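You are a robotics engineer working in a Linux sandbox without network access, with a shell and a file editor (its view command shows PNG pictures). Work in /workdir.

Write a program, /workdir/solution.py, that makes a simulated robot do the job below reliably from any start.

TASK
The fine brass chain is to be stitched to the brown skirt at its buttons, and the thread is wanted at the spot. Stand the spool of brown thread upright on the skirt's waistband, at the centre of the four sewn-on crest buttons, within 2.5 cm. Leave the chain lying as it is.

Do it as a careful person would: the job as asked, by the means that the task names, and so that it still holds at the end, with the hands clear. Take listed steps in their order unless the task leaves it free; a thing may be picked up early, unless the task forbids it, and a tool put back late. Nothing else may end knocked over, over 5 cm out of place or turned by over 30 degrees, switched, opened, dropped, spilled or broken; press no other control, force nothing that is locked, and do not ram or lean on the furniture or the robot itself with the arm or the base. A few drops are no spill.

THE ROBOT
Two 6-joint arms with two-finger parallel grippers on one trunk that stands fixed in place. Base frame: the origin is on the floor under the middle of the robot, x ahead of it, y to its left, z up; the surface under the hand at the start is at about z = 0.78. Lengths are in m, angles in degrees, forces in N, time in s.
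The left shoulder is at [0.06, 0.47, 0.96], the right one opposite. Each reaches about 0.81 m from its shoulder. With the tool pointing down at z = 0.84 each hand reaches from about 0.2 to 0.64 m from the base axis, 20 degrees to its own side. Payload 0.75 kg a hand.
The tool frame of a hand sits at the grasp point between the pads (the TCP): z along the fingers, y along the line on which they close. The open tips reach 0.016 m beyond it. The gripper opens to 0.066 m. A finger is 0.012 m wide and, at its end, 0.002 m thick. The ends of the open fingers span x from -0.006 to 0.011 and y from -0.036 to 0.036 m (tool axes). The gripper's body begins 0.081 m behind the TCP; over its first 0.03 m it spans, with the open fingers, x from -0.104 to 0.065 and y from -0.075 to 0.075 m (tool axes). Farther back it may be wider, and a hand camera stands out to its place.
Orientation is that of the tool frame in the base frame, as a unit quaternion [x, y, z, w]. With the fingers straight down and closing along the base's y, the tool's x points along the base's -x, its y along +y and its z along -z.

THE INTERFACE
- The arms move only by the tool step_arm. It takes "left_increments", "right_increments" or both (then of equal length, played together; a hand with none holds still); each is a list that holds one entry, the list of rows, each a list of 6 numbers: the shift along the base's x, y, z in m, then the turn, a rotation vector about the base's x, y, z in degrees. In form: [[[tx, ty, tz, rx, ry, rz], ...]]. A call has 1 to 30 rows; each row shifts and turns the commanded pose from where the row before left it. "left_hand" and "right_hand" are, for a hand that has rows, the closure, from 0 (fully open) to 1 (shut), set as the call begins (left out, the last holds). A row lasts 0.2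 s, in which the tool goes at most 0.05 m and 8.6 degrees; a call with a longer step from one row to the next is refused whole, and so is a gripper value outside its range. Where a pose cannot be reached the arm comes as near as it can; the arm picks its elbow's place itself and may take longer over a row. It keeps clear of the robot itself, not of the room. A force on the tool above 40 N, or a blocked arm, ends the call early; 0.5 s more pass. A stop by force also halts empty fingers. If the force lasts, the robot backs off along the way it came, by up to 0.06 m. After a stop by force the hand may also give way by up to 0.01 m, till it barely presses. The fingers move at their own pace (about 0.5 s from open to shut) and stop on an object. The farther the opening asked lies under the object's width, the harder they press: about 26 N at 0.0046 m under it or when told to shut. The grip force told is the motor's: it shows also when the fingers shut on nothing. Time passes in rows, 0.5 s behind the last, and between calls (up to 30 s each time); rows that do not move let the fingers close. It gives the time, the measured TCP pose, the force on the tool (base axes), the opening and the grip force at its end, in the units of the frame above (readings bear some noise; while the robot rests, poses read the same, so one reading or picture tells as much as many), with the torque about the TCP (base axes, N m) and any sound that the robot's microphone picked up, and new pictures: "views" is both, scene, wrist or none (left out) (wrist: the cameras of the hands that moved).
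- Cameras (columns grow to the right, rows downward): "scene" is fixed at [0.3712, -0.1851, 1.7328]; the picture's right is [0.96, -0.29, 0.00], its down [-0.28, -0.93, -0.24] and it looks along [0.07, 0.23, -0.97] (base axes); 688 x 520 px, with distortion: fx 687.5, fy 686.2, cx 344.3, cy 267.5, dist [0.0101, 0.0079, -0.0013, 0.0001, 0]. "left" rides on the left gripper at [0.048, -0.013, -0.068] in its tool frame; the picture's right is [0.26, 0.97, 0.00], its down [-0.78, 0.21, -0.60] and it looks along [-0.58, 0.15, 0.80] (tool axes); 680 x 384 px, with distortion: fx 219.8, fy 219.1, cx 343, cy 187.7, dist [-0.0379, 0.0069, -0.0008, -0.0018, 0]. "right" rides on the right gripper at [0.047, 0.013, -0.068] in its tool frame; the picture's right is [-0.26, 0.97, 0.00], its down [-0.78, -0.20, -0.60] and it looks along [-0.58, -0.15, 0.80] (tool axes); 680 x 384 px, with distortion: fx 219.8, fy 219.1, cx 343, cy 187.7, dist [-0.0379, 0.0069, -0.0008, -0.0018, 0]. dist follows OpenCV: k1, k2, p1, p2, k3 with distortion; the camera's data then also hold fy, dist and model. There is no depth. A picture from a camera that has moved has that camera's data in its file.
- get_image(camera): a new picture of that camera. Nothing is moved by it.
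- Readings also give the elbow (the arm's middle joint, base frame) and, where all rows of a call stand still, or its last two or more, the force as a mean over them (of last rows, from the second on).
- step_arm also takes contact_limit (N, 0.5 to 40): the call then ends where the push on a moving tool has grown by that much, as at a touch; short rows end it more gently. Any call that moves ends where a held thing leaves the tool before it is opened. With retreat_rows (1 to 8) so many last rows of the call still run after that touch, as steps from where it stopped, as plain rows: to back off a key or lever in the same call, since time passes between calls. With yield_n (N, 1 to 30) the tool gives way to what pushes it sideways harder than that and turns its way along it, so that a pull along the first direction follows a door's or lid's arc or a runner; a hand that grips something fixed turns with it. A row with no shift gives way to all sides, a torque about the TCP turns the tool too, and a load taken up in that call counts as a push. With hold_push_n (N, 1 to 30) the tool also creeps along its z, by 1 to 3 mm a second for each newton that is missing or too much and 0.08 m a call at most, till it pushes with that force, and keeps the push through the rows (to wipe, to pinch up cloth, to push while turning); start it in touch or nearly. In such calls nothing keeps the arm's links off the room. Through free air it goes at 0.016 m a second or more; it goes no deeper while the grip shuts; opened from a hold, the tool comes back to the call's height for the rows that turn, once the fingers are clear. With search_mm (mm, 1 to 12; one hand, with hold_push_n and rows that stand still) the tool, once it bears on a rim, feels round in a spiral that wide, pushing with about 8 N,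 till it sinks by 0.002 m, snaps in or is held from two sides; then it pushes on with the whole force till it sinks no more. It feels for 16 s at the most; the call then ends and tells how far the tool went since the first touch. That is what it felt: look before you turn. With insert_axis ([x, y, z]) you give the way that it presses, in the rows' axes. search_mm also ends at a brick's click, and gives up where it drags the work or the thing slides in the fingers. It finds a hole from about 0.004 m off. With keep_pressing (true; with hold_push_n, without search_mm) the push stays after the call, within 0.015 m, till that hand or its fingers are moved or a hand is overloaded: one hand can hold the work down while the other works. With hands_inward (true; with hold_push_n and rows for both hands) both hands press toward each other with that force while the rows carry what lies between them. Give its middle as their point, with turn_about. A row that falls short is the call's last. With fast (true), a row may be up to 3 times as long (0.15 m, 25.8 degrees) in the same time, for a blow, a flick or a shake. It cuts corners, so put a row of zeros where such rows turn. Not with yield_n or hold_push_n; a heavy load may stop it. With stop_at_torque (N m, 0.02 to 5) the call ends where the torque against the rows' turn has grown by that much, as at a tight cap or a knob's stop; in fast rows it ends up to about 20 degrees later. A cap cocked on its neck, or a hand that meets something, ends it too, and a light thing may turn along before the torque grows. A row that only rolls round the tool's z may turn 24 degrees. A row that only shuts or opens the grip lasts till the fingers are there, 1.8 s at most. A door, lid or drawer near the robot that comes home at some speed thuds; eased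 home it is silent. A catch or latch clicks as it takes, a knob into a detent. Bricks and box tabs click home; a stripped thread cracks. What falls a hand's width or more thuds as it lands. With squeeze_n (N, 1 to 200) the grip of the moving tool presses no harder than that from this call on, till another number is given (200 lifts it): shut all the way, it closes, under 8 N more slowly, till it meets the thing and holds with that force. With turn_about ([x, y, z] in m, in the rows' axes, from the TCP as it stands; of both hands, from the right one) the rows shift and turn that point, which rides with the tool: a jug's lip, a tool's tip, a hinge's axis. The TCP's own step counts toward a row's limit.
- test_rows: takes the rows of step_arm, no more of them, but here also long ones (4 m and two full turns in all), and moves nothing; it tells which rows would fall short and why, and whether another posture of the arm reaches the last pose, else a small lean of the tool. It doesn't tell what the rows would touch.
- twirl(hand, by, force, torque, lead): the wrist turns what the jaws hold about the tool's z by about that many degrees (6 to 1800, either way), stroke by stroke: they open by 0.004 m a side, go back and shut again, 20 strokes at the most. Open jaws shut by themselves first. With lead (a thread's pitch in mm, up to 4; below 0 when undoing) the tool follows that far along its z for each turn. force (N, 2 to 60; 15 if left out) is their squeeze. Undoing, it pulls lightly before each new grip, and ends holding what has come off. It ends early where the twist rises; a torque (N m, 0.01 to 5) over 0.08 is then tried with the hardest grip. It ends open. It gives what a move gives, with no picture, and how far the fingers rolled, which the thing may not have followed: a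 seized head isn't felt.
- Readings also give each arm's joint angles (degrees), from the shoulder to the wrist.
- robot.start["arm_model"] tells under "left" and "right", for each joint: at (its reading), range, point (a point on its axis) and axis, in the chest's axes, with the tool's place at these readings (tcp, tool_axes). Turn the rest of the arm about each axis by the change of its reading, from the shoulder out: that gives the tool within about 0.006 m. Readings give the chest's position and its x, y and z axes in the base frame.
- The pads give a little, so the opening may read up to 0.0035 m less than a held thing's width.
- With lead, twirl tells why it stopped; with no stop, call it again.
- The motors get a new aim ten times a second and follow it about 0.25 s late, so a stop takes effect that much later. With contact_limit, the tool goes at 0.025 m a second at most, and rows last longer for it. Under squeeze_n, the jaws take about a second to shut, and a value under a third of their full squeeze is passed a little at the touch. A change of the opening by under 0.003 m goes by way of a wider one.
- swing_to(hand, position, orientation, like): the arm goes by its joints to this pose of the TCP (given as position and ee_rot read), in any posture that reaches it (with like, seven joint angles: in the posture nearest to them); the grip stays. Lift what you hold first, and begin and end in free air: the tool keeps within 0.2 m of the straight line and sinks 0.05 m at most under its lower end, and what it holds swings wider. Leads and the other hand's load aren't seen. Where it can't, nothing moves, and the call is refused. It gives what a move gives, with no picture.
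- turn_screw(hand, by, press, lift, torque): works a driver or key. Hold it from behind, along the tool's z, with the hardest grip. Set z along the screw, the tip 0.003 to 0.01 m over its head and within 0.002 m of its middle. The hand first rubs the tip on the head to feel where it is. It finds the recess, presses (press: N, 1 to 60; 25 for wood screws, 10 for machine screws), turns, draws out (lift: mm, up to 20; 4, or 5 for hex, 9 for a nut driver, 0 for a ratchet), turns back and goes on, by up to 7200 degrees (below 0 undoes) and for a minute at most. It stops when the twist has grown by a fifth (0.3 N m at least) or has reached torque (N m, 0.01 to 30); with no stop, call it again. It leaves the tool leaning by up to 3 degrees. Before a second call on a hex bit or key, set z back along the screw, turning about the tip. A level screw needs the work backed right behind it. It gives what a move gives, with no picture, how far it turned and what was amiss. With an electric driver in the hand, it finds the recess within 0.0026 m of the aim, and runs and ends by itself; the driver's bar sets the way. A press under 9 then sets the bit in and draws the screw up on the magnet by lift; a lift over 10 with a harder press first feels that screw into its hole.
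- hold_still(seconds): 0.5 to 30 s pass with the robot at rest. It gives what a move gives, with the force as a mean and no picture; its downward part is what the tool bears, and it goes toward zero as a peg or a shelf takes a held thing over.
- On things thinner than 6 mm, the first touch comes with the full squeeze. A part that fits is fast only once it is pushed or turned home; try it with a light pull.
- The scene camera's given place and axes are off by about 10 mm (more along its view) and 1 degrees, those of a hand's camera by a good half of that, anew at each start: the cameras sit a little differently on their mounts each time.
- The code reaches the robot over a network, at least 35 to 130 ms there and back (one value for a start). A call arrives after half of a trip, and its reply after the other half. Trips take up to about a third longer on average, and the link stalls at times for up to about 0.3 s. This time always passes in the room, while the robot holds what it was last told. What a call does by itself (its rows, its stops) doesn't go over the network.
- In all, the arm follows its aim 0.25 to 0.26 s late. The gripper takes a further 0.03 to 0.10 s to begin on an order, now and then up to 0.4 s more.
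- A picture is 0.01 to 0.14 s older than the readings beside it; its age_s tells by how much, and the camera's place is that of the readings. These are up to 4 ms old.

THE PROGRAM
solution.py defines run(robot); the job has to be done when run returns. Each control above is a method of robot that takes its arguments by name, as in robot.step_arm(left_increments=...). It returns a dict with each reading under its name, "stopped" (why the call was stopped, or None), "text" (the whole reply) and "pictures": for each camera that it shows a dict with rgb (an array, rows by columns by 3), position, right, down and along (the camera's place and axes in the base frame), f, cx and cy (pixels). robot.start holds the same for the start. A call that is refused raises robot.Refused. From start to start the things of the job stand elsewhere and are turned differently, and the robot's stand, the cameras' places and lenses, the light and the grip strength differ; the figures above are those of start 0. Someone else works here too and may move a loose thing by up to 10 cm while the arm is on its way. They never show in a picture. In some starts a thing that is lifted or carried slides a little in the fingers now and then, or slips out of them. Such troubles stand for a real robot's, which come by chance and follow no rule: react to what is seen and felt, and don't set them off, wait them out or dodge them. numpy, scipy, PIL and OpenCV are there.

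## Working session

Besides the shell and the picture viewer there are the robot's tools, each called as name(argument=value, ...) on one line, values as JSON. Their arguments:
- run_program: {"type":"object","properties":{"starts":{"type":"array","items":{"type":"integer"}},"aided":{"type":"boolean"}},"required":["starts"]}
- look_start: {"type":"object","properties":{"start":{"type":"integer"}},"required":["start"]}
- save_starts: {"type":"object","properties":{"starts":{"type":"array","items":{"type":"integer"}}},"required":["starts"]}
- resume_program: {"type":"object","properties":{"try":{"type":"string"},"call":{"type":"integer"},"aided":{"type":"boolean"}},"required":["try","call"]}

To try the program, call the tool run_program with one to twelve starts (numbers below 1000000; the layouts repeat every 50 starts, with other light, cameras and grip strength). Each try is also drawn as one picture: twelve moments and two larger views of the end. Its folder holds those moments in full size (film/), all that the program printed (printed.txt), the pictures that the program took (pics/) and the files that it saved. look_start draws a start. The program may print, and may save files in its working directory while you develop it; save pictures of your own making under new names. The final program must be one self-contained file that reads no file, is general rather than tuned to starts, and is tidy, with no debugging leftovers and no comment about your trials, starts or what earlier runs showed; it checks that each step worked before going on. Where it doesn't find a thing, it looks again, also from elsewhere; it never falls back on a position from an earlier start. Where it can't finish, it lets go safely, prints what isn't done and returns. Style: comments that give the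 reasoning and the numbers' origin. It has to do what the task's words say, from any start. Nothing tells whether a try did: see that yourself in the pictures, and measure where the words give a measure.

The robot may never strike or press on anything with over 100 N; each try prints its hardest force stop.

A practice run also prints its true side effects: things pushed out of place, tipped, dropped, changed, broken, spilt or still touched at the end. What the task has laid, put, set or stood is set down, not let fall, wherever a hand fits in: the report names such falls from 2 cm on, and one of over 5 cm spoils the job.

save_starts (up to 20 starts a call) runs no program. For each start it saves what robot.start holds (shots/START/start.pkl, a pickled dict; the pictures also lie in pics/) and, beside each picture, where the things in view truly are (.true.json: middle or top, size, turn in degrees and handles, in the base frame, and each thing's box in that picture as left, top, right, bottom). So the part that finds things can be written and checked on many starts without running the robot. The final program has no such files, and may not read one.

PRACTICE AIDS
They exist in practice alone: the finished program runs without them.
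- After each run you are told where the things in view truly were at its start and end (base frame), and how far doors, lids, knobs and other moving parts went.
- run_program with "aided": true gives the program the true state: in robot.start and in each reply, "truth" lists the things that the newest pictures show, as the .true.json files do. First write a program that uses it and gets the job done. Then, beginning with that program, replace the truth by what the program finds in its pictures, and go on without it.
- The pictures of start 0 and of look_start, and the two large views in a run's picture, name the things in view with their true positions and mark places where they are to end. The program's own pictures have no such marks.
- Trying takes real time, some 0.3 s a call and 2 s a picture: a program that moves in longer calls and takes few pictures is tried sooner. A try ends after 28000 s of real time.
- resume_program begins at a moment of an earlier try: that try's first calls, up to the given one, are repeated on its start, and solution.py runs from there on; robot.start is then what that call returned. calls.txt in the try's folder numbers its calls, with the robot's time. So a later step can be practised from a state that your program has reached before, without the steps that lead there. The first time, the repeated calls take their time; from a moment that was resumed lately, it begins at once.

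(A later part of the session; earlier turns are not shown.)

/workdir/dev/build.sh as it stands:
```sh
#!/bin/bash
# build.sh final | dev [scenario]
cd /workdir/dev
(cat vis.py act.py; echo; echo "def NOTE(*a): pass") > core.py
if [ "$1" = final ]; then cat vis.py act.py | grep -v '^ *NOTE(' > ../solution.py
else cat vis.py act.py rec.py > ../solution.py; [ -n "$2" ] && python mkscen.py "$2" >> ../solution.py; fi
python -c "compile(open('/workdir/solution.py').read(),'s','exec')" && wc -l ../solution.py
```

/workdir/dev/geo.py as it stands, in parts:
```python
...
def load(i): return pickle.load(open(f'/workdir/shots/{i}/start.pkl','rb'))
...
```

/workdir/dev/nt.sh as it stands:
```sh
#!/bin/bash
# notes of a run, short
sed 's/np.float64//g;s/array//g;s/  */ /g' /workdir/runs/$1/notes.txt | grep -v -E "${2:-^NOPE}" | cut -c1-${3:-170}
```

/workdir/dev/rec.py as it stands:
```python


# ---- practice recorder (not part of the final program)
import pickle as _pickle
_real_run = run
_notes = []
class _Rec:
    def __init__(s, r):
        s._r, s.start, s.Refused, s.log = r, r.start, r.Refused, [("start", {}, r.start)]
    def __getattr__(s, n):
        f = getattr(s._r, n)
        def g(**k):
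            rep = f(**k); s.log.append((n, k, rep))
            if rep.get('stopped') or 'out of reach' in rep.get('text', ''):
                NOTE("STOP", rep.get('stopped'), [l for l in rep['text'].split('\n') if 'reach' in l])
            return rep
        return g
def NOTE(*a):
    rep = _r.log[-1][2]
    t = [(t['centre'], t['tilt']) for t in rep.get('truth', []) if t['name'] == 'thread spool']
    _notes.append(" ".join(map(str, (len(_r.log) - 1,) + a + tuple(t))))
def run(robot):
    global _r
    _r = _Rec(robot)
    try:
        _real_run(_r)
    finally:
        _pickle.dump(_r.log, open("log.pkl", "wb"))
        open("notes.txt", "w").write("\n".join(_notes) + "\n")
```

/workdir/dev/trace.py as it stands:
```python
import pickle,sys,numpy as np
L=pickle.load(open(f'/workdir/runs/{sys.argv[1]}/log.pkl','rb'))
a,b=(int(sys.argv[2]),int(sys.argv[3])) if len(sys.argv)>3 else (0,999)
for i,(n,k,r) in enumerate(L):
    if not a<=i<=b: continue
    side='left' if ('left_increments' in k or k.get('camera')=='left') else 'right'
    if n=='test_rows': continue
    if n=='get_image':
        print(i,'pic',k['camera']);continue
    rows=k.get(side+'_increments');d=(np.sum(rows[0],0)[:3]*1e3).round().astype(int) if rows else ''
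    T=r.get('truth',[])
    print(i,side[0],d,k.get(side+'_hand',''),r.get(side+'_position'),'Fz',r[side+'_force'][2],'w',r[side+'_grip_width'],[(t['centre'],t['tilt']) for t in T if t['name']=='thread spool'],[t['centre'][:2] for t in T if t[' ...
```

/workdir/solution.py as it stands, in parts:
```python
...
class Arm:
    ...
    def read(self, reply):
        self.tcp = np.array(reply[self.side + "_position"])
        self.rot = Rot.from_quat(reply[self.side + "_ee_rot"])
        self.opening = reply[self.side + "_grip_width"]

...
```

```bash
cd /workdir/dev; for r in 0 2 3; do echo == $r; ./nt.sh 029_start$r "leg|table|buttons|calib|pick|place|survey" 120 | sed -n '/SCENARIO/,$p'; done; k=$(grep STOP ../runs/029_start2/notes.txt | cut -d' ' -f1); python trace.py 029_start2 $((k-3)) $((k+4)) | cut -c1-110
```

```text
== 0
29 SCENARIO READY ([0.596, -0.07, 0.805], 0)
36 grip right 9 45 ([0.596, -0.07, 0.805], 0)
46 held [0.0062 0.0006 0.0065] [-0.72 -0.09 -0.69] 0.52 0.0223 ([0.594, -0.072, 0.835], 4)
49 held [0.0061 0.0012 0.0075] [-0.74 -0.08 -0.67] 0.53 0.0223 ([0.613, -0.121, 0.827], 3)
51 held [0.006 0.0014 0.0079] [-0.74 -0.08 -0.66] 0.63 0.0223 ([0.647, -0.107, 0.843], 3)
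53 held [0.0059 0.001 0.0074] [-0.74 -0.09 -0.67] 0.62 0.0223 ([0.649, -0.106, 0.824], 3)
58 down -0.0 8 3 ([0.649, -0.106, 0.805], 3)
== 2
38 SCENARIO READY ([0.605, -0.062, 0.797], 90)
45 grip right -39 45 ([0.605, -0.062, 0.797], 90)
58 held [0.0088 0.0004 0.0084] [-0.04 1. 0.05] 0.75 0.0427 ([0.604, -0.065, 0.828], 92)
60 STOP stopped in row 4 (right hand): the held thing left the tool; the commanded pose is now the measured one [] ([0.4
68 grip right 70 45 ([0.497, -0.089, 0.797], 90)
80 held [ 0.0075 -0.0014 0.0079] [-0.69 -0.07 0.72] 0.62 0.0156 ([0.493, -0.09, 0.828], 90)
81 held [ 0.0075 -0.0016 0.0081] [-0.69 -0.08 0.72] 0.62 0.0156 ([0.493, -0.09, 0.829], 90)
81 hole False 90.0 ([0.493, -0.09, 0.829], 90)
93 down 5.1 14 9 ([0.361, -0.1, 0.794], 90)
105 grip right -95 45 ([0.361, -0.099, 0.794], 90)
121 held [ 0.0109 -0.0023 0.0135] [ 0.54 0.11 -0.84] 0.84 0.0156 ([0.362, -0.103, 0.822], 91)
122 held [ 0.0106 -0.0016 0.0128] [ 0.57 0.08 -0.82] 0.74 0.0156 ([0.362, -0.103, 0.822], 91)
122 hole True -90.0 ([0.362, -0.103, 0.822], 91)
133 down 8.3 26 11 ([0.354, -0.126, 0.803], 14)
145 grip right 25 45 ([0.354, -0.132, 0.801], 0)
155 held [0.0089 0.0006 0.0066] [-0.71 -0.03 -0.71] 0.71 0.0226 ([0.352, -0.135, 0.832], 1)
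160 held [0.009 0.0007 0.0063] [-0.7 -0.04 -0.71] 0.66 0.0221 ([0.616, -0.117, 0.841], 6)
162 held [0.0087 0.0009 0.0073] [-0.72 -0.03 -0.69] 0.64 0.0221 ([0.649, -0.105, 0.831], 6)
164 held [0.0087 0.0009 0.0061] [-0.7 -0.04 -0.71] 0.64 0.0221 ([0.648, -0.108, 0.824], 6)
169 down 0.3 9 4 ([0.649, -0.109, 0.805], 7)
== 3
21 SCENARIO READY ([0.525, -0.056, 0.797], 90)
26 grip right -47 25 ([0.525, -0.056, 0.797], 90)
36 held [ 0.0076 -0.0008 0.0099] [0.04 1. 0.01] 0.65 0.0426 ([0.524, -0.057, 0.826], 92)
50 down -1.4 11 6 ([0.36, -0.099, 0.794], 89)
61 grip right 82 45 ([0.356, -0.104, 0.794], 90)
74 held [ 0.0067 -0.0011 0.0075] [-0.71 0.01 0.7 ] 0.6 0.0158 ([0.349, -0.107, 0.824], 88)
75 held [ 0.008 -0.0025 0.01 ] [-0.61 -0.06 0.79] 0.73 0.0158 ([0.349, -0.107, 0.825], 88)
75 hole False 90.0 ([0.349, -0.107, 0.825], 88)
85 down -7.9 9 3 ([0.386, -0.058, 0.794], 88)
97 grip left 18 45 ([0.387, -0.057, 0.794], 90)
109 held [0.0104 0.0019 0.0089] [ 0.71 -0. -0.71] 0.72 0.0158 ([0.39, -0.05, 0.825], 89)
110 held [0.0106 0.0011 0.0089] [ 0.71 0.02 -0.7 ] 0.68 0.0158 ([0.39, -0.051, 0.826], 89)
110 hole True 90.0 ([0.39, -0.051, 0.826], 89)
122 down 1.7 13 8 ([0.354, 0.091, 0.804], 13)
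134 grip right 22 45 ([0.357, 0.097, 0.801], 0)
149 held [ 0.0084 -0.0008 0.0079] [-0.73 0.01 -0.69] 0.71 0.0231 ([0.357, 0.091, 0.831], 3)
155 held [ 0.0088 -0.0008 0.0078] [-0.73 0. -0.68] 0.59 0.0231 ([0.617, -0.13, 0.836], 1)
157 held [ 0.0087 -0.0007 0.0074] [-0.74 -0. -0.68] 0.59 0.0231 ([0.649, -0.108, 0.829], 1)
159 held [ 0.0087 -0.0006 0.0074] [-0.74 0. -0.68] 0.59 0.0231 ([0.649, -0.106, 0.822], 1)
164 down 0.1 4 -1 ([0.65, -0.106, 0.805], 1)
57 r [0 0 5]  [0.6108, -0.0772, 0.8339] Fz -8.2 w 0.0427 [([0.604, -0.065, 0.827], 92)] [[0.742, -0.105]] 
58 r [0 0 0]  [0.6111, -0.0769, 0.8348] Fz -8.3 w 0.0427 [([0.604, -0.065, 0.828], 92)] [[0.742, -0.105]] 
59 r [-84  -8 -19]  [0.5299, -0.0857, 0.8297] Fz -5.6 w 0.0427 [([0.522, -0.077, 0.823], 92)] [[0.742, -0.105]
60 r [-84  -8  -7]  [0.4476, -0.0943, 0.8275] Fz -1.2 w 0.0086 [([0.497, -0.089, 0.797], 90)] [[0.742, -0.105]
61 r   [0.4479, -0.0942, 0.8278] Fz -1.0 w 0.0 [([0.497, -0.089, 0.797], 90)] [[0.742, -0.105]] 
62 r [ 0  0 45]  [0.446, -0.0971, 0.8554] Fz -8.0 w 0.0 [([0.497, -0.089, 0.797], 90)] [[0.742, -0.105]] 
63 r [ 0  0 17]  [0.4473, -0.0965, 0.8715] Fz -9.6 w 0.0 [([0.497, -0.089, 0.797], 90)] [[0.742, -0.105]] 
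64 r [0 0 0] 0.0 [0.4475, -0.0964, 0.872] Fz -1.0 w 0.066 [([0.497, -0.089, 0.797], 90)] [[0.742, -0.105]] 
```

```bash
cd /workdir/dev; ./build.sh final; cd ..; awk 'length>100{print FILENAME": "FNR": "length}' solution.py; grep -n -i -E "NOTE\(|truth|pickle|open\(|debug|trial|start[0-9]|todo" solution.py; python - <<'E'
import ast,re
src=open('/workdir/solution.py').read(); t=ast.parse(src)
defs=[n.name for n in ast.walk(t) if isinstance(n,(ast.FunctionDef,ast.ClassDef))]
consts=[x.id for n in t.body if isinstance(n,ast.Assign) for tt in n.targets for x in ast.walk(tt) if isinstance(x,ast.Name)]
for d in defs+consts:
    if len(re.findall(r'\b'+d+r'\b',src))<2: print('unused',d)
for f in ast.walk(t):
    if isinstance(f,ast.FunctionDef):
        st={n.id for n in ast.walk(f) if isinstance(n,ast.Name) and isinstance(n.ctx,ast.Store)}|{a.arg for a in f.args.args}
        ld={n.id for n in ast.walk(f) if isinstance(n,ast.Name) and isinstance(n.ctx,ast.Load)}
        if st-ld-{'_','self'}: print(f.name,st-ld-{'_','self'})
E
sed -n '/^class Arm/,/def legs/p;/def grip(self/,/def look/p;/def set_down/,/def set_on_table/p;/def clear_hands/,$p' solution.py
```

```text
1063 ../solution.py
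class Arm:
    """One arm. `aim` and `aim_rot` are the commanded pose, `tcp` and `rot` the measured one;
    the joints' friction holds them up to 3 cm apart, mostly in height."""

    def __init__(self, robot, side):
        self.robot, self.side = robot, side
        self.camera_offset, self.calibrated = np.zeros(3), False
        self.shut = self.parked = False
        self.read(robot.start)
        self.aim, self.aim_rot = self.tcp, self.rot

    def read(self, reply):
        self.tcp = np.array(reply[self.side + "_position"])
        self.rot = Rot.from_quat(reply[self.side + "_ee_rot"])
        self.opening = reply[self.side + "_grip_width"]

    def step(self, rows, **options):
        options[self.side + "_increments"] = [np.asarray(rows, float).tolist()]
        reply = self.robot.step_arm(**options)
        self.read(reply)
        if reply["stopped"] or self.side + " hand out of reach" in reply["text"]:
            self.aim, self.aim_rot = self.tcp, self.rot
            self.read(self.robot.hold_still(seconds=1))   # emptied fingers take that long to shut
            raise Trouble(f"the {self.side} arm stopped: {reply['stopped'] or 'out of reach'}")
        return reply

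    def legs(self, poses):
    def grip(self, closure):
        """20 N holds a spool of a few grams many times over, without crushing the thread."""
        self.shut = closure == 1
        self.step(np.zeros((2, 6)), squeeze_n=20, **{self.side + "_hand": closure})

    def holding(self):
        return self.shut and self.opening > 0.008   # well under any grip on the spool

    def check_hold(self):
        if not self.holding():
            raise Trouble("the fingers are empty")

    def look(self):
    def set_down(self, arm, gap):
        """Lower the spool until it rests, about `gap` below, and let go.

        Friction swamps the force reading, so the touch is told by the tool staying behind its
        aim, further than it did while sinking freely: by more than one 3 mm step near the
        expected height, or four above it, where the joints may only be sticking.
        """
        floor, free_lag = arm.tcp[2] - gap, 0.008   # the most that it takes to start sinking
        if gap > 0.012:
            arm.shift((0.008 - gap) * UP, speed=0.04)
        for _ in range(26):                         # 8 cm: the joints' play and every error
            height = arm.tcp[2]
            arm.shift(-0.003 * UP)
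            arm.check_hold()
            lag = arm.tcp[2] - arm.aim[2]
            if arm.tcp[2] < height - 0.002:
                free_lag = lag
            if lag - free_lag > (0.004 if arm.tcp[2] < floor + 0.008 else 0.012):
                break
        else:
            raise Trouble("the spool did not touch down")
        arm.shift((lag - free_lag) * UP)  # takes back the push, or the opened hand would drop
        # Pressed cloth springs back and can flick the spool, so the fingers leave it by 2 mm a
        # side at a time. They stop at 15 mm a side, short of the pliers.
        for opening in arm.opening + np.array([0.004, 0.008, 0.012, 0.03]):
            arm.grip(max(0.0, 1 - float(opening) / FULL_OPENING))

    def set_on_table(self, arm):
    def clear_hands(self):
        for arm in self.arms.values():
            if arm.holding():
                self.set_on_table(arm)
            arm.park()

    def run(self):
        failures = (Trouble, self.robot.Refused, ValueError)   # the last: a fit that broke down
        # Twelve actions leave room for two falls, at up to four each, and some failed looks.
        for actions_left in range(12, -1, -1):
            try:
                self.clear_hands()
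                spool = self.survey()
                away = np.linalg.norm(level(spool.centre - self.buttons.mean(0)))
                if stands(spool) and away < 0.019:   # the 25 mm asked, less this view's error
                    print(f"Done: the spool stands {1000 * away:.0f} mm from the buttons' centre.")
                    return
                if actions_left and stands(spool):
                    self.bring_to_band(spool)
                elif actions_left:
                    self.stand_up(spool)
            except failures as trouble:
                print(f"Trouble: {trouble}.")
        try:
            self.clear_hands()
        except failures as trouble:
            print(f"The hands may not be clear: {trouble}.")
        print("Not done: the spool was not seen standing at the centre of the four buttons.")


def run(robot):
    Job(robot).run()
```

run_program(starts=[30,31,32,33,34,35,36,37,38,39])

```text
start 30: the program ran to its end; ended at 60 s after 42 calls; force stops 0; side effects: none; picture: runs/030_start30/film.png
truly, at the start (base frame, m): thread spool middle [0.367, 0.117, 0.801], turned -51.0 degrees; gathered skirt middle [0.742, -0.105, 0.786], its own corners [[0.598, 0.048, 0.789], [0.614, -0.262, 0.789], [0.997, -0.377, 0.783], [0.99, 0.156, 0.783]], 100% lying open; fine brass chain middle [0.668, -0.038, 0.788]; spare crest button middle [0.515, 0.26, 0.785], turned 40.0 degrees; spare crest button middle [0.53, 0.3, 0.785], turned -70.0 degrees; spare crest button middle [0.585, 0.31, 0.785], turned -150.0 degrees; sewn crest button middle [0.62, -0.061, 0.786], turned -89.0 degrees; white dish middle [0.54, 0.46, 0.79], turned -90.0 degrees
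truly, at the end (base frame, m): thread spool middle [0.65, -0.109, 0.805], turned -70.0 degrees; gathered skirt middle [0.742, -0.105, 0.786], its own corners [[0.598, 0.048, 0.789], [0.614, -0.262, 0.789], [0.997, -0.377, 0.783], [0.99, 0.156, 0.783]], 100% lying open; fine brass chain middle [0.668, -0.038, 0.788]; spare crest button middle [0.515, 0.26, 0.785], turned 40.0 degrees; spare crest button middle [0.53, 0.3, 0.785], turned -70.0 degrees; spare crest button middle [0.585, 0.31, 0.785], turned -150.0 degrees; white dish middle [0.54, 0.46, 0.79], turned -90.0 degrees; large cog charm middle [0.585, -0.485, 0.783], turned -90.0 degrees; sewn crest button middle [0.627, -0.155, 0.787], turned -93.0 degrees; small cog charm middle [0.61, -0.518, 0.783], turned -65.0 degrees
truly, parts that move: chain-nose pliers grip turns from 17 (shut) to 0 (open) degrees: 17 at the start, 17 to 17 on the way, 17 at the end; chain-nose pliers grip turns from 17 (shut) to 0 (open) degrees: 17 at the start, 17 to 17 on the way, 17 at the end; chain-nose pliers grip turns from 21 (shut) to 0 (open) degrees: 20.8 at the start, 20.8 to 20.8 on the way, 20.8 at the end; chain-nose pliers grip turns from 21 (shut) to 0 (open) degrees: 20.8 at the start, 20.8 to 20.8 on the way, 20.8 at the end
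Done: the spool stands 9 mm from the buttons' centre.

start 31: the program ran to its end; ended at 82 s after 55 calls; force stops 0; side effects: none; picture: runs/030_start31/film.png
truly, at the start (base frame, m): thread spool middle [0.401, 0.101, 0.801], turned -108.0 degrees; gathered skirt middle [0.742, -0.105, 0.786], its own corners [[0.598, 0.048, 0.789], [0.614, -0.261, 0.789], [0.997, -0.377, 0.783], [0.99, 0.156, 0.783]], 100% lying open; fine brass chain middle [0.668, -0.038, 0.788]; spare crest button middle [0.515, 0.26, 0.785], turned 40.0 degrees; spare crest button middle [0.53, 0.3, 0.785], turned -70.0 degrees; sewn crest button middle [0.627, -0.155, 0.787], turned -93.0 degrees; sewn crest button middle [0.62, -0.061, 0.786], turned -89.0 degrees; sewn crest button middle [0.661, -0.154, 0.786], turned -97.0 degrees; sewn crest button middle [0.655, -0.059, 0.786], turned -58.0 degrees; spare crest button middle [0.585, 0.31, 0.785], turned -150.0 degrees; chain-nose pliers middle [0.714, 0.014, 0.788], turned -103.0 degrees; chain-nose pliers grip middle [0.714, -0.221, 0.788], turned to 20.8 degrees (shut 21.0, open 0.0)
truly, at the end (base frame, m): thread spool middle [0.654, -0.103, 0.805], turned -141.0 degrees; gathered skirt middle [0.742, -0.105, 0.786], its own corners [[0.598, 0.048, 0.789], [0.614, -0.261, 0.789], [0.997, -0.377, 0.783], [0.99, 0.156, 0.783]], 100% lying open; fine brass chain middle [0.668, -0.038, 0.788]; spare crest button middle [0.515, 0.26, 0.785], turned 40.0 degrees; spare crest button middle [0.53, 0.3, 0.785], turned -70.0 degrees; spare crest button middle [0.585, 0.31, 0.785], turned -150.0 degrees; large cog charm middle [0.585, -0.485, 0.783], turned -90.0 degrees; sewn crest button middle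 [0.627, -0.155, 0.787], turned -93.0 degrees; small cog charm middle [0.61, -0.518, 0.783], turned -65.0 degrees
truly, parts that move: chain-nose pliers grip turns from 21 (shut) to 0 (open) degrees: 20.8 at the start, 20.8 to 20.8 on the way, 20.8 at the end; chain-nose pliers grip turns from 17 (shut) to 0 (open) degrees: 17 at the start, 17 to 17 on the way, 17 at the end; chain-nose pliers grip turns from 21 (shut) to 0 (open) degrees: 20.8 at the start, 20.8 to 20.8 on the way, 20.8 at the end; chain-nose pliers grip turns from 17 (shut) to 0 (open) degrees: 17 at the start, 17 to 17 on the way, 17 at the end
Trouble: the spool is no longer where it was seen.
Done: the spool stands 14 mm from the buttons' centre.

start 32: the program ran to its end; ended at 293 s after 215 calls; force stops 0; side effects: none; picture: runs/030_start32/film.png
truly, at the start (base frame, m): thread spool middle [0.416, -0.04, 0.801], turned 128.0 degrees; gathered skirt middle [0.742, -0.105, 0.786], its own corners [[0.598, 0.048, 0.789], [0.614, -0.262, 0.789], [0.997, -0.377, 0.783], [0.99, 0.156, 0.783]], 100% lying open; fine brass chain middle [0.668, -0.038, 0.788]; spare crest button middle [0.515, 0.26, 0.785], turned 40.0 degrees; spare crest button middle [0.53, 0.3, 0.785], turned -70.0 degrees; sewn crest button middle [0.62, -0.061, 0.786], turned -89.0 degrees; spare crest button middle [0.585, 0.31, 0.785], turned -150.0 degrees; sewn crest button middle [0.627, -0.155, 0.787], turned -93.0 degrees; sewn crest button middle [0.655, -0.059, 0.786], turned -58.0 degrees; sewn crest button middle [0.661, -0.154, 0.786], turned -97.0 degrees
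truly, at the end (base frame, m): thread spool middle [0.662, -0.122, 0.805], turned 71.0 degrees; gathered skirt middle [0.746, -0.11, 0.786], its own corners [[0.598, 0.038, 0.79], [0.623, -0.27, 0.789], [1.009, -0.375, 0.783], [0.987, 0.158, 0.783]], 100% lying open; fine brass chain middle [0.67, -0.045, 0.788]; spare crest button middle [0.515, 0.26, 0.785], turned 40.0 degrees; spare crest button middle [0.53, 0.3, 0.785], turned -70.0 degrees; spare crest button middle [0.585, 0.31, 0.785], turned -150.0 degrees; white dish middle [0.54, 0.46, 0.79], turned -90.0 degrees; large cog charm middle [0.585, -0.485, 0.783], turned -90.0 degrees; sewn crest button middle [0.633, -0.164, 0.787], turned -91.0 degrees
truly, parts that move: chain-nose pliers grip turns from 21 (shut) to 0 (open) degrees: 20.8 at the start, 20.8 to 20.8 on the way, 20.8 at the end; chain-nose pliers grip turns from 17 (shut) to 0 (open) degrees: 17 at the start, 17 to 17 on the way, 17 at the end; chain-nose pliers grip turns from 21 (shut) to 0 (open) degrees: 20.8 at the start, 20.8 to 20.8 on the way, 20.8 at the end; chain-nose pliers grip turns from 21 (shut) to 0 (open) degrees: 20.8 at the start, 20.8 to 20.8 on the way, 20.8 at the end; chain-nose pliers grip turns from 17 (shut) to 0 (open) degrees: 17 at the start, 17 to 17 on the way, 17 at the end
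Trouble: the spool is no longer where it was seen.
Trouble: the hand's camera does not show the buttons.
Done: the spool stands 16 mm from the buttons' centre.

start 33: the program ran to its end; ended at 84 s after 50 calls; force stops 0; side effects: none; picture: runs/030_start33/film.png
truly, at the start (base frame, m): thread spool middle [0.401, 0.094, 0.801], turned 179.0 degrees; gathered skirt middle [0.742, -0.105, 0.786], its own corners [[0.598, 0.048, 0.789], [0.614, -0.261, 0.789], [0.997, -0.377, 0.783], [0.99, 0.156, 0.783]], 100% lying open; fine brass chain middle [0.668, -0.038, 0.788]; spare crest button middle [0.515, 0.26, 0.785], turned 40.0 degrees; spare crest button middle [0.53, 0.3, 0.785], turned -70.0 degrees; spare crest button middle [0.585, 0.31, 0.785], turned -150.0 degrees; sewn crest button middle [0.62, -0.061, 0.786], turned -89.0 degrees; sewn crest button middle [0.627, -0.155, 0.787], turned -93.0 degrees; sewn crest button middle [0.655, -0.059, 0.786], turned -58.0 degrees; sewn crest button middle [0.661, -0.154, 0.786], turned -97.0 degrees; white dish middle [0.54, 0.46, 0.79], turned -90.0 degrees
truly, at the end (base frame, m): thread spool middle [0.649, -0.103, 0.805], turned 134.0 degrees; gathered skirt middle [0.742, -0.105, 0.786], its own corners [[0.598, 0.048, 0.789], [0.614, -0.261, 0.789], [0.997, -0.377, 0.783], [0.99, 0.156, 0.783]], 100% lying open; fine brass chain middle [0.668, -0.038, 0.788]; spare crest button middle [0.515, 0.26, 0.785], turned 40.0 degrees; spare crest button middle [0.53, 0.3, 0.785], turned -70.0 degrees; spare crest button middle [0.585, 0.31, 0.785], turned -150.0 degrees; white dish middle [0.54, 0.46, 0.79], turned -90.0 degrees; large cog charm middle [0.585, -0.485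, 0.783], turned -90.0 degrees; sewn crest button middle [0.627, -0.155, 0.787], turned -93.0 degrees
truly, parts that move: chain-nose pliers grip turns from 17 (shut) to 0 (open) degrees: 17 at the start, 17 to 17 on the way, 17 at the end; chain-nose pliers grip turns from 21 (shut) to 0 (open) degrees: 20.8 at the start, 20.8 to 20.8 on the way, 20.8 at the end; chain-nose pliers grip turns from 17 (shut) to 0 (open) degrees: 17 at the start, 17 to 17 on the way, 17 at the end; chain-nose pliers grip turns from 21 (shut) to 0 (open) degrees: 20.8 at the start, 20.8 to 20.8 on the way, 20.8 at the end
Trouble: the spool is no longer where it was seen.
Done: the spool stands 9 mm from the buttons' centre.

start 34: the program ran to its end; ended at 60 s after 41 calls; force stops 0; side effects: none; picture: runs/030_start34/film.png
truly, at the start (base frame, m): thread spool middle [0.317, -0.042, 0.801], turned -113.0 degrees; gathered skirt middle [0.742, -0.105, 0.786], its own corners [[0.598, 0.048, 0.789], [0.614, -0.261, 0.789], [0.997, -0.377, 0.783], [0.99, 0.156, 0.783]], 100% lying open; fine brass chain middle [0.668, -0.038, 0.788]; spare crest button middle [0.515, 0.26, 0.785], turned 40.0 degrees; spare crest button middle [0.53, 0.3, 0.785], turned -70.0 degrees; sewn crest button middle [0.62, -0.061, 0.786], turned -89.0 degrees; spare crest button middle [0.585, 0.31, 0.785], turned -150.0 degrees; sewn crest button middle [0.655, -0.059, 0.786], turned -58.0 degrees; sewn crest button middle [0.627, -0.155, 0.787], turned -93.0 degrees; chain-nose pliers middle [0.714, 0.014, 0.788], turned -103.0 degrees; sewn crest button middle [0.661, -0.154, 0.786], turned -97.0 degrees; chain-nose pliers grip middle [0.735, 0.011, 0.788], turned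 to 17.0 degrees (shut 17.0, open 0.0)
truly, at the end (base frame, m): thread spool middle [0.65, -0.107, 0.805], turned -159.0 degrees; gathered skirt middle [0.742, -0.105, 0.786], its own corners [[0.598, 0.048, 0.789], [0.614, -0.261, 0.789], [0.997, -0.377, 0.783], [0.99, 0.156, 0.783]], 100% lying open; fine brass chain middle [0.668, -0.038, 0.788]; spare crest button middle [0.515, 0.26, 0.785], turned 40.0 degrees; spare crest button middle [0.53, 0.3, 0.785], turned -70.0 degrees; spare crest button middle [0.585, 0.31, 0.785], turned -150.0 degrees; white dish middle [0.54, 0.46, 0.79], turned -90.0 degrees; large cog charm middle [0.585, -0.485, 0.783], turned -90.0 degrees; sewn crest button middle [0.627, -0.155, 0.787], turned -93.0 degrees
truly, parts that move: chain-nose pliers grip turns from 17 (shut) to 0 (open) degrees: 17 at the start, 17 to 17 on the way, 17 at the end; chain-nose pliers grip turns from 21 (shut) to 0 (open) degrees: 20.8 at the start, 20.8 to 20.8 on the way, 20.8 at the end; chain-nose pliers grip turns from 21 (shut) to 0 (open) degrees: 20.8 at the start, 20.8 to 20.8 on the way, 20.8 at the end; chain-nose pliers grip turns from 17 (shut) to 0 (open) degrees: 17 at the start, 17 to 17 on the way, 17 at the end
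Done: the spool stands 9 mm from the buttons' centre.

start 35: the program ran to its end; ended at 59 s after 41 calls; force stops 0; side effects: none; picture: runs/030_start35/film.png
truly, at the start (base frame, m): thread spool middle [0.391, -0.005, 0.801], turned -177.0 degrees; gathered skirt middle [0.742, -0.105, 0.786], its own corners [[0.598, 0.048, 0.789], [0.614, -0.262, 0.789], [0.997, -0.377, 0.783], [0.99, 0.156, 0.783]], 100% lying open; fine brass chain middle [0.668, -0.038, 0.788]; spare crest button middle [0.515, 0.26, 0.785], turned 40.0 degrees; spare crest button middle [0.53, 0.3, 0.785], turned -70.0 degrees; spare crest button middle [0.585, 0.31, 0.785], turned -150.0 degrees; sewn crest button middle [0.62, -0.061, 0.786], turned -89.0 degrees; sewn crest button middle [0.627, -0.155, 0.787], turned -93.0 degrees; sewn crest button middle [0.655, -0.059, 0.786], turned -58.0 degrees; sewn crest button middle [0.661, -0.154, 0.786], turned -97.0 degrees; chain-nose pliers middle [0.714, 0.014, 0.788], turned -103.0 degrees
truly, at the end (base frame, m): thread spool middle [0.652, -0.11, 0.805], turned 149.0 degrees; gathered skirt middle [0.742, -0.105, 0.786], its own corners [[0.598, 0.048, 0.789], [0.614, -0.262, 0.789], [0.997, -0.377, 0.783], [0.99, 0.156, 0.783]], 100% lying open; fine brass chain middle [0.668, -0.038, 0.788]; spare crest button middle [0.515, 0.26, 0.785], turned 40.0 degrees; spare crest button middle [0.53, 0.3, 0.785], turned -70.0 degrees; spare crest button middle [0.585, 0.31, 0.785], turned -150.0 degrees; white dish middle [0.54, 0.46, 0.79], turned -90.0 degrees; large cog charm middle [0.585, -0.485, 0.783], turned -90.0 degrees; sewn crest button middle [0.627, -0.155, 0.787], turned -93.0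 degrees; small cog charm middle [0.61, -0.518, 0.783], turned -65.0 degrees
truly, parts that move: chain-nose pliers grip turns from 21 (shut) to 0 (open) degrees: 20.8 at the start, 20.8 to 20.8 on the way, 20.8 at the end; chain-nose pliers grip turns from 17 (shut) to 0 (open) degrees: 17 at the start, 17 to 17 on the way, 17 at the end; chain-nose pliers grip turns from 21 (shut) to 0 (open) degrees: 20.8 at the start, 20.8 to 20.8 on the way, 20.8 at the end
Done: the spool stands 12 mm from the buttons' centre.

start 36: the program ran to its end; ended at 81 s after 51 calls; force stops 0; side effects: none; picture: runs/030_start36/film.png
truly, at the start (base frame, m): thread spool middle [0.389, -0.038, 0.801], turned 113.0 degrees; gathered skirt middle [0.792, -0.155, 0.786], its own corners [[0.648, -0.002, 0.789], [0.664, -0.312, 0.789], [1.047, -0.427, 0.783], [1.04, 0.105, 0.783]], 100% lying open; fine brass chain middle [0.718, -0.088, 0.788]; spare crest button middle [0.565, 0.21, 0.785], turned 40.0 degrees; spare crest button middle [0.58, 0.25, 0.785], turned -70.0 degrees; spare crest button middle [0.635, 0.26, 0.785], turned -150.0 degrees; sewn crest button middle [0.677, -0.205, 0.787], turned -93.0 degrees; sewn crest button middle [0.67, -0.111, 0.786], turned -89.0 degrees; sewn crest button middle [0.711, -0.204, 0.786], turned -97.0 degrees; white dish middle [0.59, 0.41, 0.79], turned -90.0 degrees; sewn crest button middle [0.705, -0.11, 0.786], turned -58.0 degrees
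truly, at the end (base frame, m): thread spool middle [0.698, -0.157, 0.805], turned 56.0 degrees; gathered skirt middle [0.792, -0.155, 0.786], its own corners [[0.648, -0.002, 0.789], [0.664, -0.312, 0.789], [1.047, -0.427, 0.783], [1.04, 0.105, 0.783]], 100% lying open; fine brass chain middle [0.718, -0.088, 0.788]; spare crest button middle [0.565, 0.21, 0.785], turned 40.0 degrees; spare crest button middle [0.58, 0.25, 0.785], turned -70.0 degrees; white dish middle [0.59, 0.41, 0.79], turned -90.0 degrees; spare crest button middle [0.635, 0.26, 0.785], turned -150.0 degrees
truly, parts that move: chain-nose pliers grip turns from 17 (shut) to 0 (open) degrees: 17 at the start, 17 to 17 on the way, 17 at the end; chain-nose pliers grip turns from 21 (shut) to 0 (open) degrees: 20.8 at the start, 20.8 to 20.8 on the way, 20.8 at the end; chain-nose pliers grip turns from 21 (shut) to 0 (open) degrees: 20.8 at the start, 20.8 to 20.8 on the way, 20.8 at the end
Trouble: the spool is no longer where it was seen.
Done: the spool stands 6 mm from the buttons' centre.

start 37: the program ran to its end; ended at 52 s after 39 calls; force stops 0; side effects: none; picture: runs/030_start37/film.png
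truly, at the start (base frame, m): thread spool middle [0.436, 0.024, 0.801], turned -57.0 degrees; gathered skirt middle [0.742, -0.105, 0.786], its own corners [[0.598, 0.048, 0.789], [0.614, -0.262, 0.789], [0.997, -0.377, 0.783], [0.99, 0.156, 0.783]], 100% lying open; fine brass chain middle [0.668, -0.038, 0.788]; spare crest button middle [0.515, 0.26, 0.785], turned 40.0 degrees; spare crest button middle [0.53, 0.3, 0.785], turned -70.0 degrees; sewn crest button middle [0.62, -0.061, 0.786], turned -89.0 degrees; spare crest button middle [0.585, 0.31, 0.785], turned -150.0 degrees; sewn crest button middle [0.655, -0.059, 0.786], turned -58.0 degrees; sewn crest button middle [0.627, -0.155, 0.787], turned -93.0 degrees; chain-nose pliers middle [0.714, 0.014, 0.788], turned -103.0 degrees; sewn crest button middle [0.661, -0.154, 0.786], turned -97.0 degrees; chain-nose pliers grip middle [0.735, 0.011, 0.788], turned to 17.0 degrees (shut 17.0, open 0.0)
truly, at the end (base frame, m): thread spool middle [0.651, -0.109, 0.805], turned -92.0 degrees; gathered skirt middle [0.742, -0.105, 0.786], its own corners [[0.598, 0.048, 0.789], [0.614, -0.262, 0.789], [0.997, -0.377, 0.783], [0.99, 0.156, 0.783]], 100% lying open; fine brass chain middle [0.668, -0.038, 0.788]; spare crest button middle [0.515, 0.26, 0.785], turned 40.0 degrees; spare crest button middle [0.53, 0.3, 0.785], turned -70.0 degrees; spare crest button middle [0.585, 0.31, 0.785], turned -150.0 degrees; white dish middle [0.54, 0.46, 0.79], turned -90.0 degrees; large cog charm middle [0.585, -0.485, 0.783], turned -90.0 degrees; sewn crest button middle [0.627, -0.155, 0.787], turned -93.0 degrees; small cog charm middle [0.61, -0.518, 0.783], turned -65.0 degrees
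truly, parts that move: chain-nose pliers grip turns from 17 (shut) to 0 (open) degrees: 17 at the start, 17 to 17 on the way, 17 at the end; chain-nose pliers grip turns from 17 (shut) to 0 (open) degrees: 17 at the start, 17 to 17 on the way, 17 at the end; chain-nose pliers grip turns from 21 (shut) to 0 (open) degrees: 20.8 at the start, 20.8 to 20.8 on the way, 20.8 at the end
Done: the spool stands 10 mm from the buttons' centre.

start 38: the program ran to its end; ended at 57 s after 41 calls; force stops 0; side effects: none; picture: runs/030_start38/film.png
truly, at the start (base frame, m): thread spool middle [0.39, 0.046, 0.801], turned 156.0 degrees; gathered skirt middle [0.742, -0.105, 0.786], its own corners [[0.598, 0.048, 0.789], [0.614, -0.262, 0.789], [0.997, -0.377, 0.783], [0.99, 0.156, 0.783]], 100% lying open; fine brass chain middle [0.668, -0.038, 0.788]; spare crest button middle [0.515, 0.26, 0.785], turned 40.0 degrees; spare crest button middle [0.53, 0.3, 0.785], turned -70.0 degrees; sewn crest button middle [0.627, -0.155, 0.787], turned -93.0 degrees; sewn crest button middle [0.62, -0.061, 0.786], turned -89.0 degrees; spare crest button middle [0.585, 0.31, 0.785], turned -150.0 degrees; sewn crest button middle [0.661, -0.154, 0.786], turned -97.0 degrees; sewn crest button middle [0.655, -0.059, 0.786], turned -58.0 degrees; white dish middle [0.54, 0.46, 0.79], turned -90.0 degrees
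truly, at the end (base frame, m): thread spool middle [0.654, -0.11, 0.805], turned 110.0 degrees; gathered skirt middle [0.742, -0.105, 0.786], its own corners [[0.598, 0.048, 0.789], [0.614, -0.262, 0.789], [0.997, -0.377, 0.783], [0.99, 0.156, 0.783]], 100% lying open; fine brass chain middle [0.668, -0.038, 0.788]; spare crest button middle [0.515, 0.26, 0.785], turned 40.0 degrees; spare crest button middle [0.53, 0.3, 0.785], turned -70.0 degrees; white dish middle [0.54, 0.46, 0.79], turned -90.0 degrees; spare crest button middle [0.585, 0.31, 0.785], turned -150.0 degrees; large cog charm middle [0.585, -0.485, 0.783], turned -90.0 degrees; sewn crest button middle [0.627, -0.155, 0.787], turned -93.0 degrees; small cog charm middle [0.61, -0.518, 0.783], turned -65.0 degrees
truly, parts that move: chain-nose pliers grip turns from 17 (shut) to 0 (open) degrees: 17 at the start, 17 to 17 on the way, 17 at the end; chain-nose pliers grip turns from 21 (shut) to 0 (open) degrees: 20.8 at the start, 20.8 to 20.8 on the way, 20.8 at the end; chain-nose pliers grip turns from 21 (shut) to 0 (open) degrees: 20.8 at the start, 20.8 to 20.8 on the way, 20.8 at the end
Done: the spool stands 13 mm from the buttons' centre.

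start 39: the program ran to its end; ended at 57 s after 41 calls; force stops 0; side effects: none; picture: runs/030_start39/film.png
truly, at the start (base frame, m): thread spool middle [0.414, 0.048, 0.801], turned 106.0 degrees; gathered skirt middle [0.742, -0.105, 0.786], its own corners [[0.598, 0.048, 0.789], [0.614, -0.261, 0.789], [0.997, -0.377, 0.783], [0.99, 0.156, 0.783]], 100% lying open; fine brass chain middle [0.668, -0.038, 0.788]; spare crest button middle [0.515, 0.26, 0.785], turned 40.0 degrees; spare crest button middle [0.53, 0.3, 0.785], turned -70.0 degrees; sewn crest button middle [0.627, -0.155, 0.787], turned -93.0 degrees; sewn crest button middle [0.62, -0.061, 0.786], turned -89.0 degrees; sewn crest button middle [0.661, -0.154, 0.786], turned -97.0 degrees; spare crest button middle [0.585, 0.31, 0.785], turned -150.0 degrees; sewn crest button middle [0.655, -0.059, 0.786], turned -58.0 degrees; chain-nose pliers grip middle [0.714, -0.221, 0.788], turned to 20.8 degrees (shut 21.0, open 0.0); chain-nose pliers middle [0.73, -0.205, 0.787], turned 135.0 degrees; large cog charm middle [0.585, -0.485, 0.783], turned -90.0 degrees; white dish middle [0.54, 0.46, 0.79], turned -90.0 degrees
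truly, at the end (base frame, m): thread spool middle [0.65, -0.11, 0.805], turned 70.0 degrees; gathered skirt middle [0.742, -0.105, 0.786], its own corners [[0.598, 0.048, 0.789], [0.614, -0.261, 0.789], [0.997, -0.377, 0.783], [0.99, 0.156, 0.783]], 100% lying open; fine brass chain middle [0.668, -0.038, 0.788]; spare crest button middle [0.515, 0.26, 0.785], turned 40.0 degrees; spare crest button middle [0.53, 0.3, 0.785], turned -70.0 degrees; spare crest button middle [0.585, 0.31, 0.785], turned -150.0 degrees; white dish middle [0.54, 0.46, 0.79], turned -90.0 degrees; large cog charm middle [0.585, -0.485, 0.783], turned -90.0 degrees; sewn crest button middle [0.627, -0.155, 0.787], turned -93.0 degrees; small cog charm middle [0.61, -0.518, 0.783], turned -65.0 degrees
truly, parts that move: chain-nose pliers grip turns from 21 (shut) to 0 (open) degrees: 20.8 at the start, 20.8 to 20.8 on the way, 20.8 at the end; chain-nose pliers grip turns from 17 (shut) to 0 (open) degrees: 17 at the start, 17 to 17 on the way, 17 at the end; chain-nose pliers grip turns from 21 (shut) to 0 (open) degrees: 20.8 at the start, 20.8 to 20.8 on the way, 20.8 at the end
Done: the spool stands 9 mm from the buttons' centre.
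```

View /workdir/runs/030_start32/film.png

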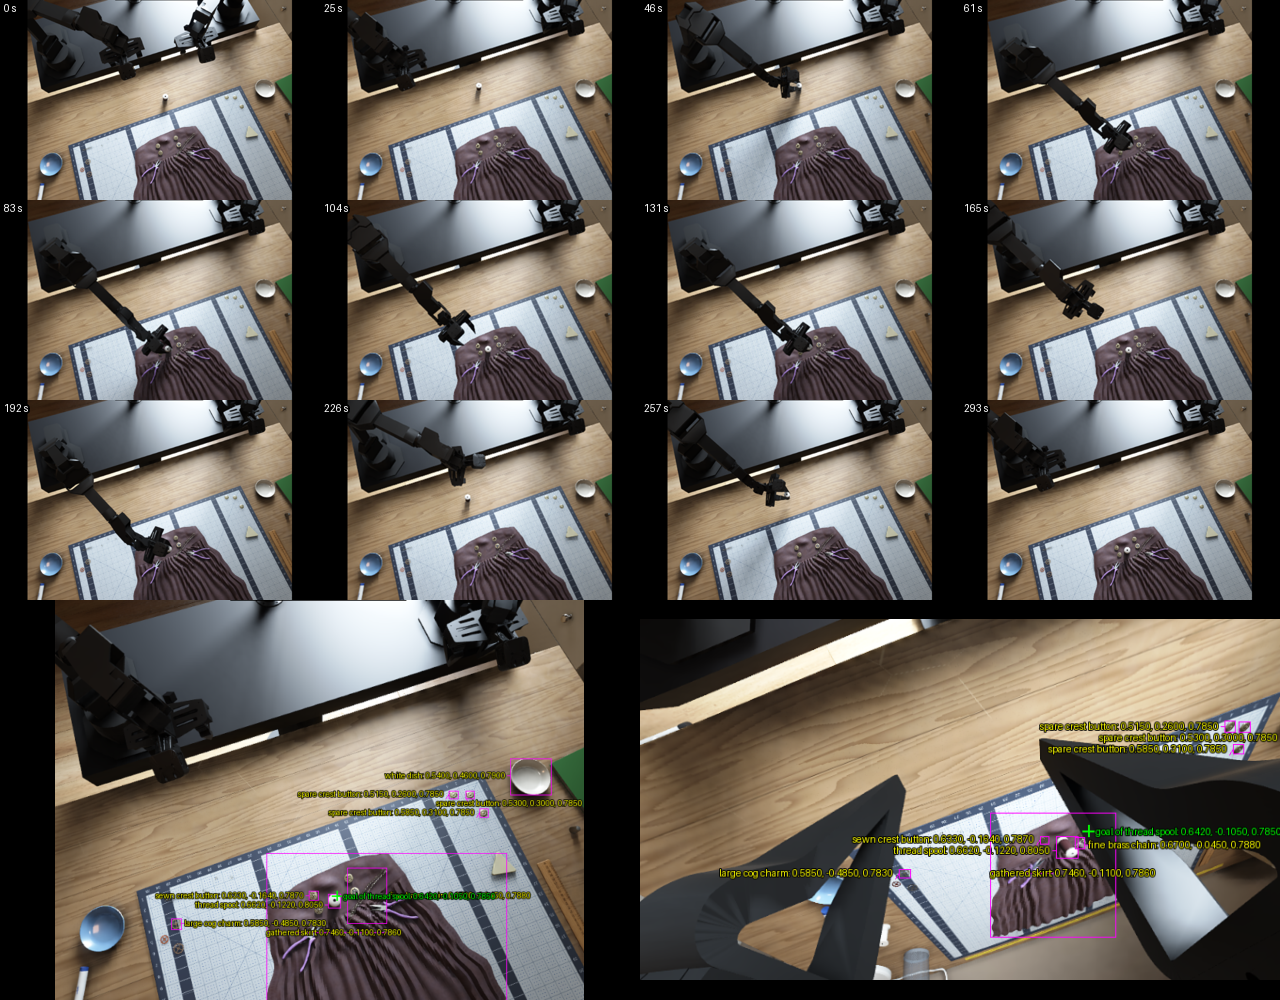

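```bash
cd /workdir/runs/030_start32; ls; ls pics | grep png | tr '\n' ' '; grep -v step_arm calls.txt | tr '\n' ';'; cat pics/$(ls pics | grep right.json | head -1) | head -c 900
```

```text
calls.txt
film
film.png
pics
printed.txt
solution.py
000_left.png 000_right.png 000_scene.png 003_scene.png 005_right.png 008_right.png 010_right.png 017_scene.png 021_right.png 023_right.png 026_right.png 028_right.png 033_right.png 034_scene.png 039_right.png 041_right.png 044_right.png 046_right.png 048_right.png 051_right.png 056_right.png 058_right.png 061_right.png 083_scene.png 087_right.png 089_right.png 092_right.png 094_right.png 096_right.png 101_right.png 102_scene.png 104_right.png 106_right.png 109_right.png 111_right.png 113_right.png 116_right.png 118_right.png 120_right.png 144_scene.png 147_right.png 150_right.png 152_right.png 154_right.png 156_right.png 161_right.png 162_scene.png 164_right.png 166_right.png 168_right.png 170_right.png 173_right.png 177_right.png 195_scene.png 198_right.png 200_right.png 203_right.png 205_right.png 207_right.png 212_right.png 213_scene.png 217_right.png 219_right.png 221_right.png 223_right.png 246_scene.png 3 4.1 s get_image;4 6.0 s test_rows;14 25.0 s get_image;15 26.9 s test_rows;28 49.7 s get_image;69 99.1 s get_image;70 100.6 s test_rows;85 122.9 s get_image;122 166.9 s get_image;123 168.5 s test_rows;138 192.1 s get_image;168 229.4 s get_image;169 232.4 s test_rows;184 257.1 s get_image;215 293.0 s get_image;{"position": [0.2689, -0.147, 1.1212], "right": [0.2554, 0.9668, -0.0125], "down": [0.7783, -0.1979, 0.5959], "along": [0.5736, -0.1619, -0.803], "f": 219.8, "cx": 343.0, "cy": 187.7, "fy": 219.1, "dist": [-0.0379, 0.0069, -0.0008, -0.0018, 0], "model": "radial", "age_s": 0.095}
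```

```bash
cd /workdir/dev; cat > lp.py <<'E'
import json,cv2,numpy as np
def lp(run,name):
    d=json.load(open(f'/workdir/runs/{run}/pics/{name}.json')); d['rgb']=cv2.imread(f'/workdir/runs/{run}/pics/{name}.png')[...,::-1].copy(); return d
E
python - <<'E'
from lp import *
ims=[]
for n in ['033','039','041','044','046','048','051','056','061']:
    p=lp('030_start32',n+'_right'); im=np.ascontiguousarray(p['rgb'][0:300,60:620,::-1]); cv2.putText(im,n+' '+str(np.round(p['position'],3)),(5,290),0,.6,(0,255,255),2); ims.append(im)
cv2.imwrite('z.png',np.vstack([np.hstack(ims[i:i+3]) for i in (0,3,6)]))
E
```

```text
(no output)
```

View /workdir/dev/z.png

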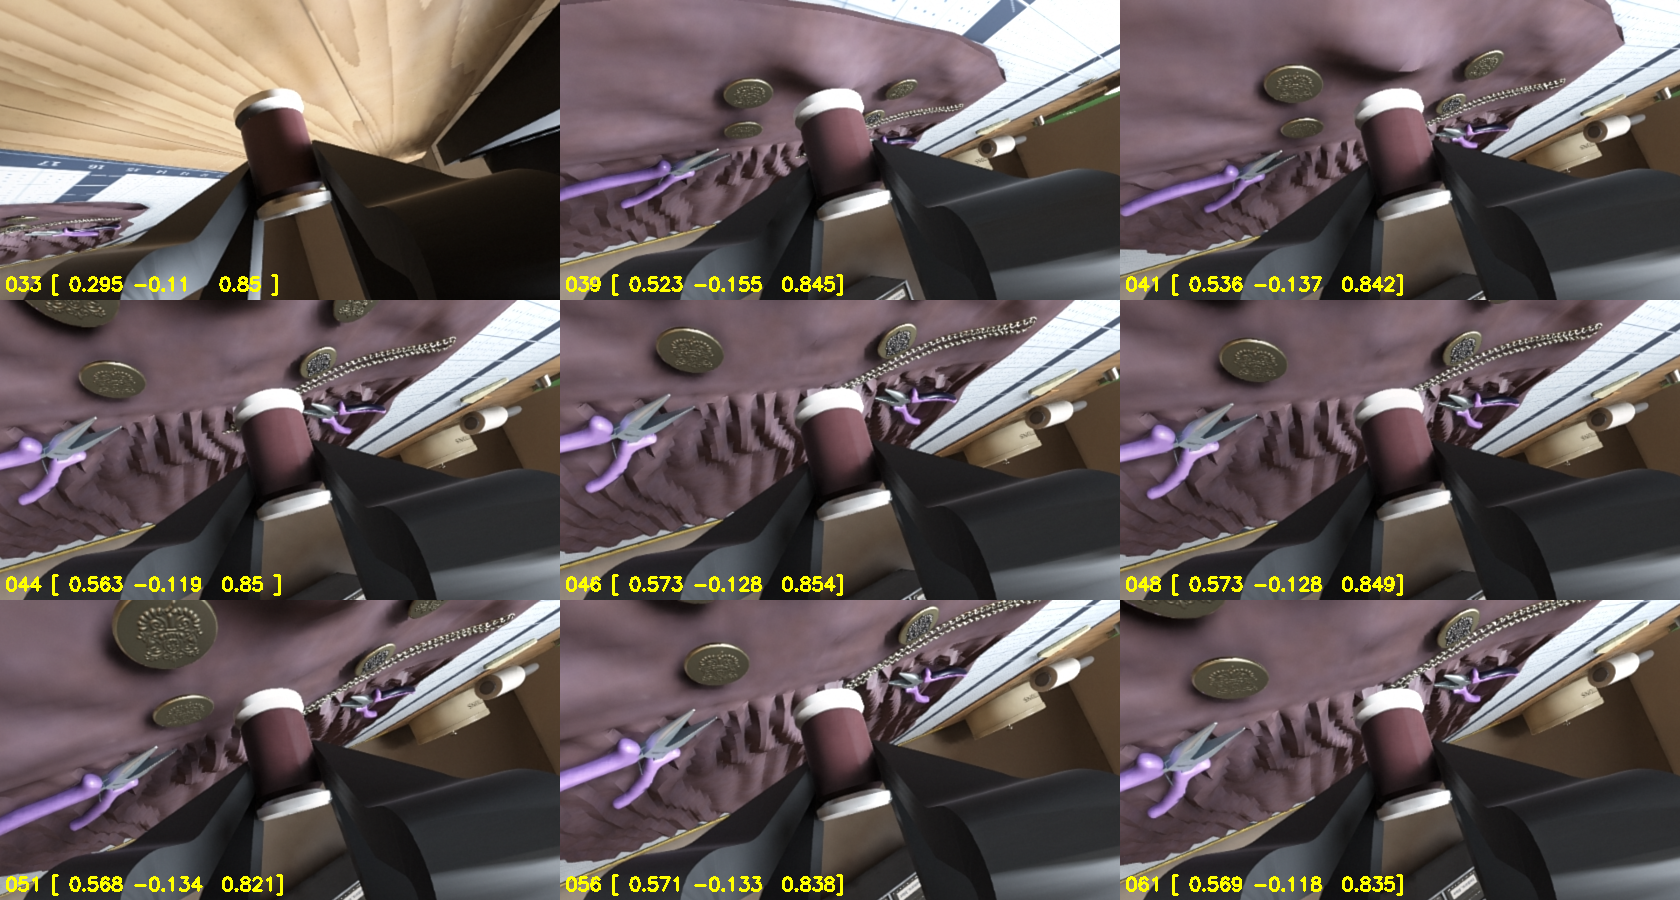

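```bash
cd /workdir/dev; ./build.sh dev; cp ../runs/030_start32/solution.py final_v1.py
```

```text
1104 ../solution.py
```

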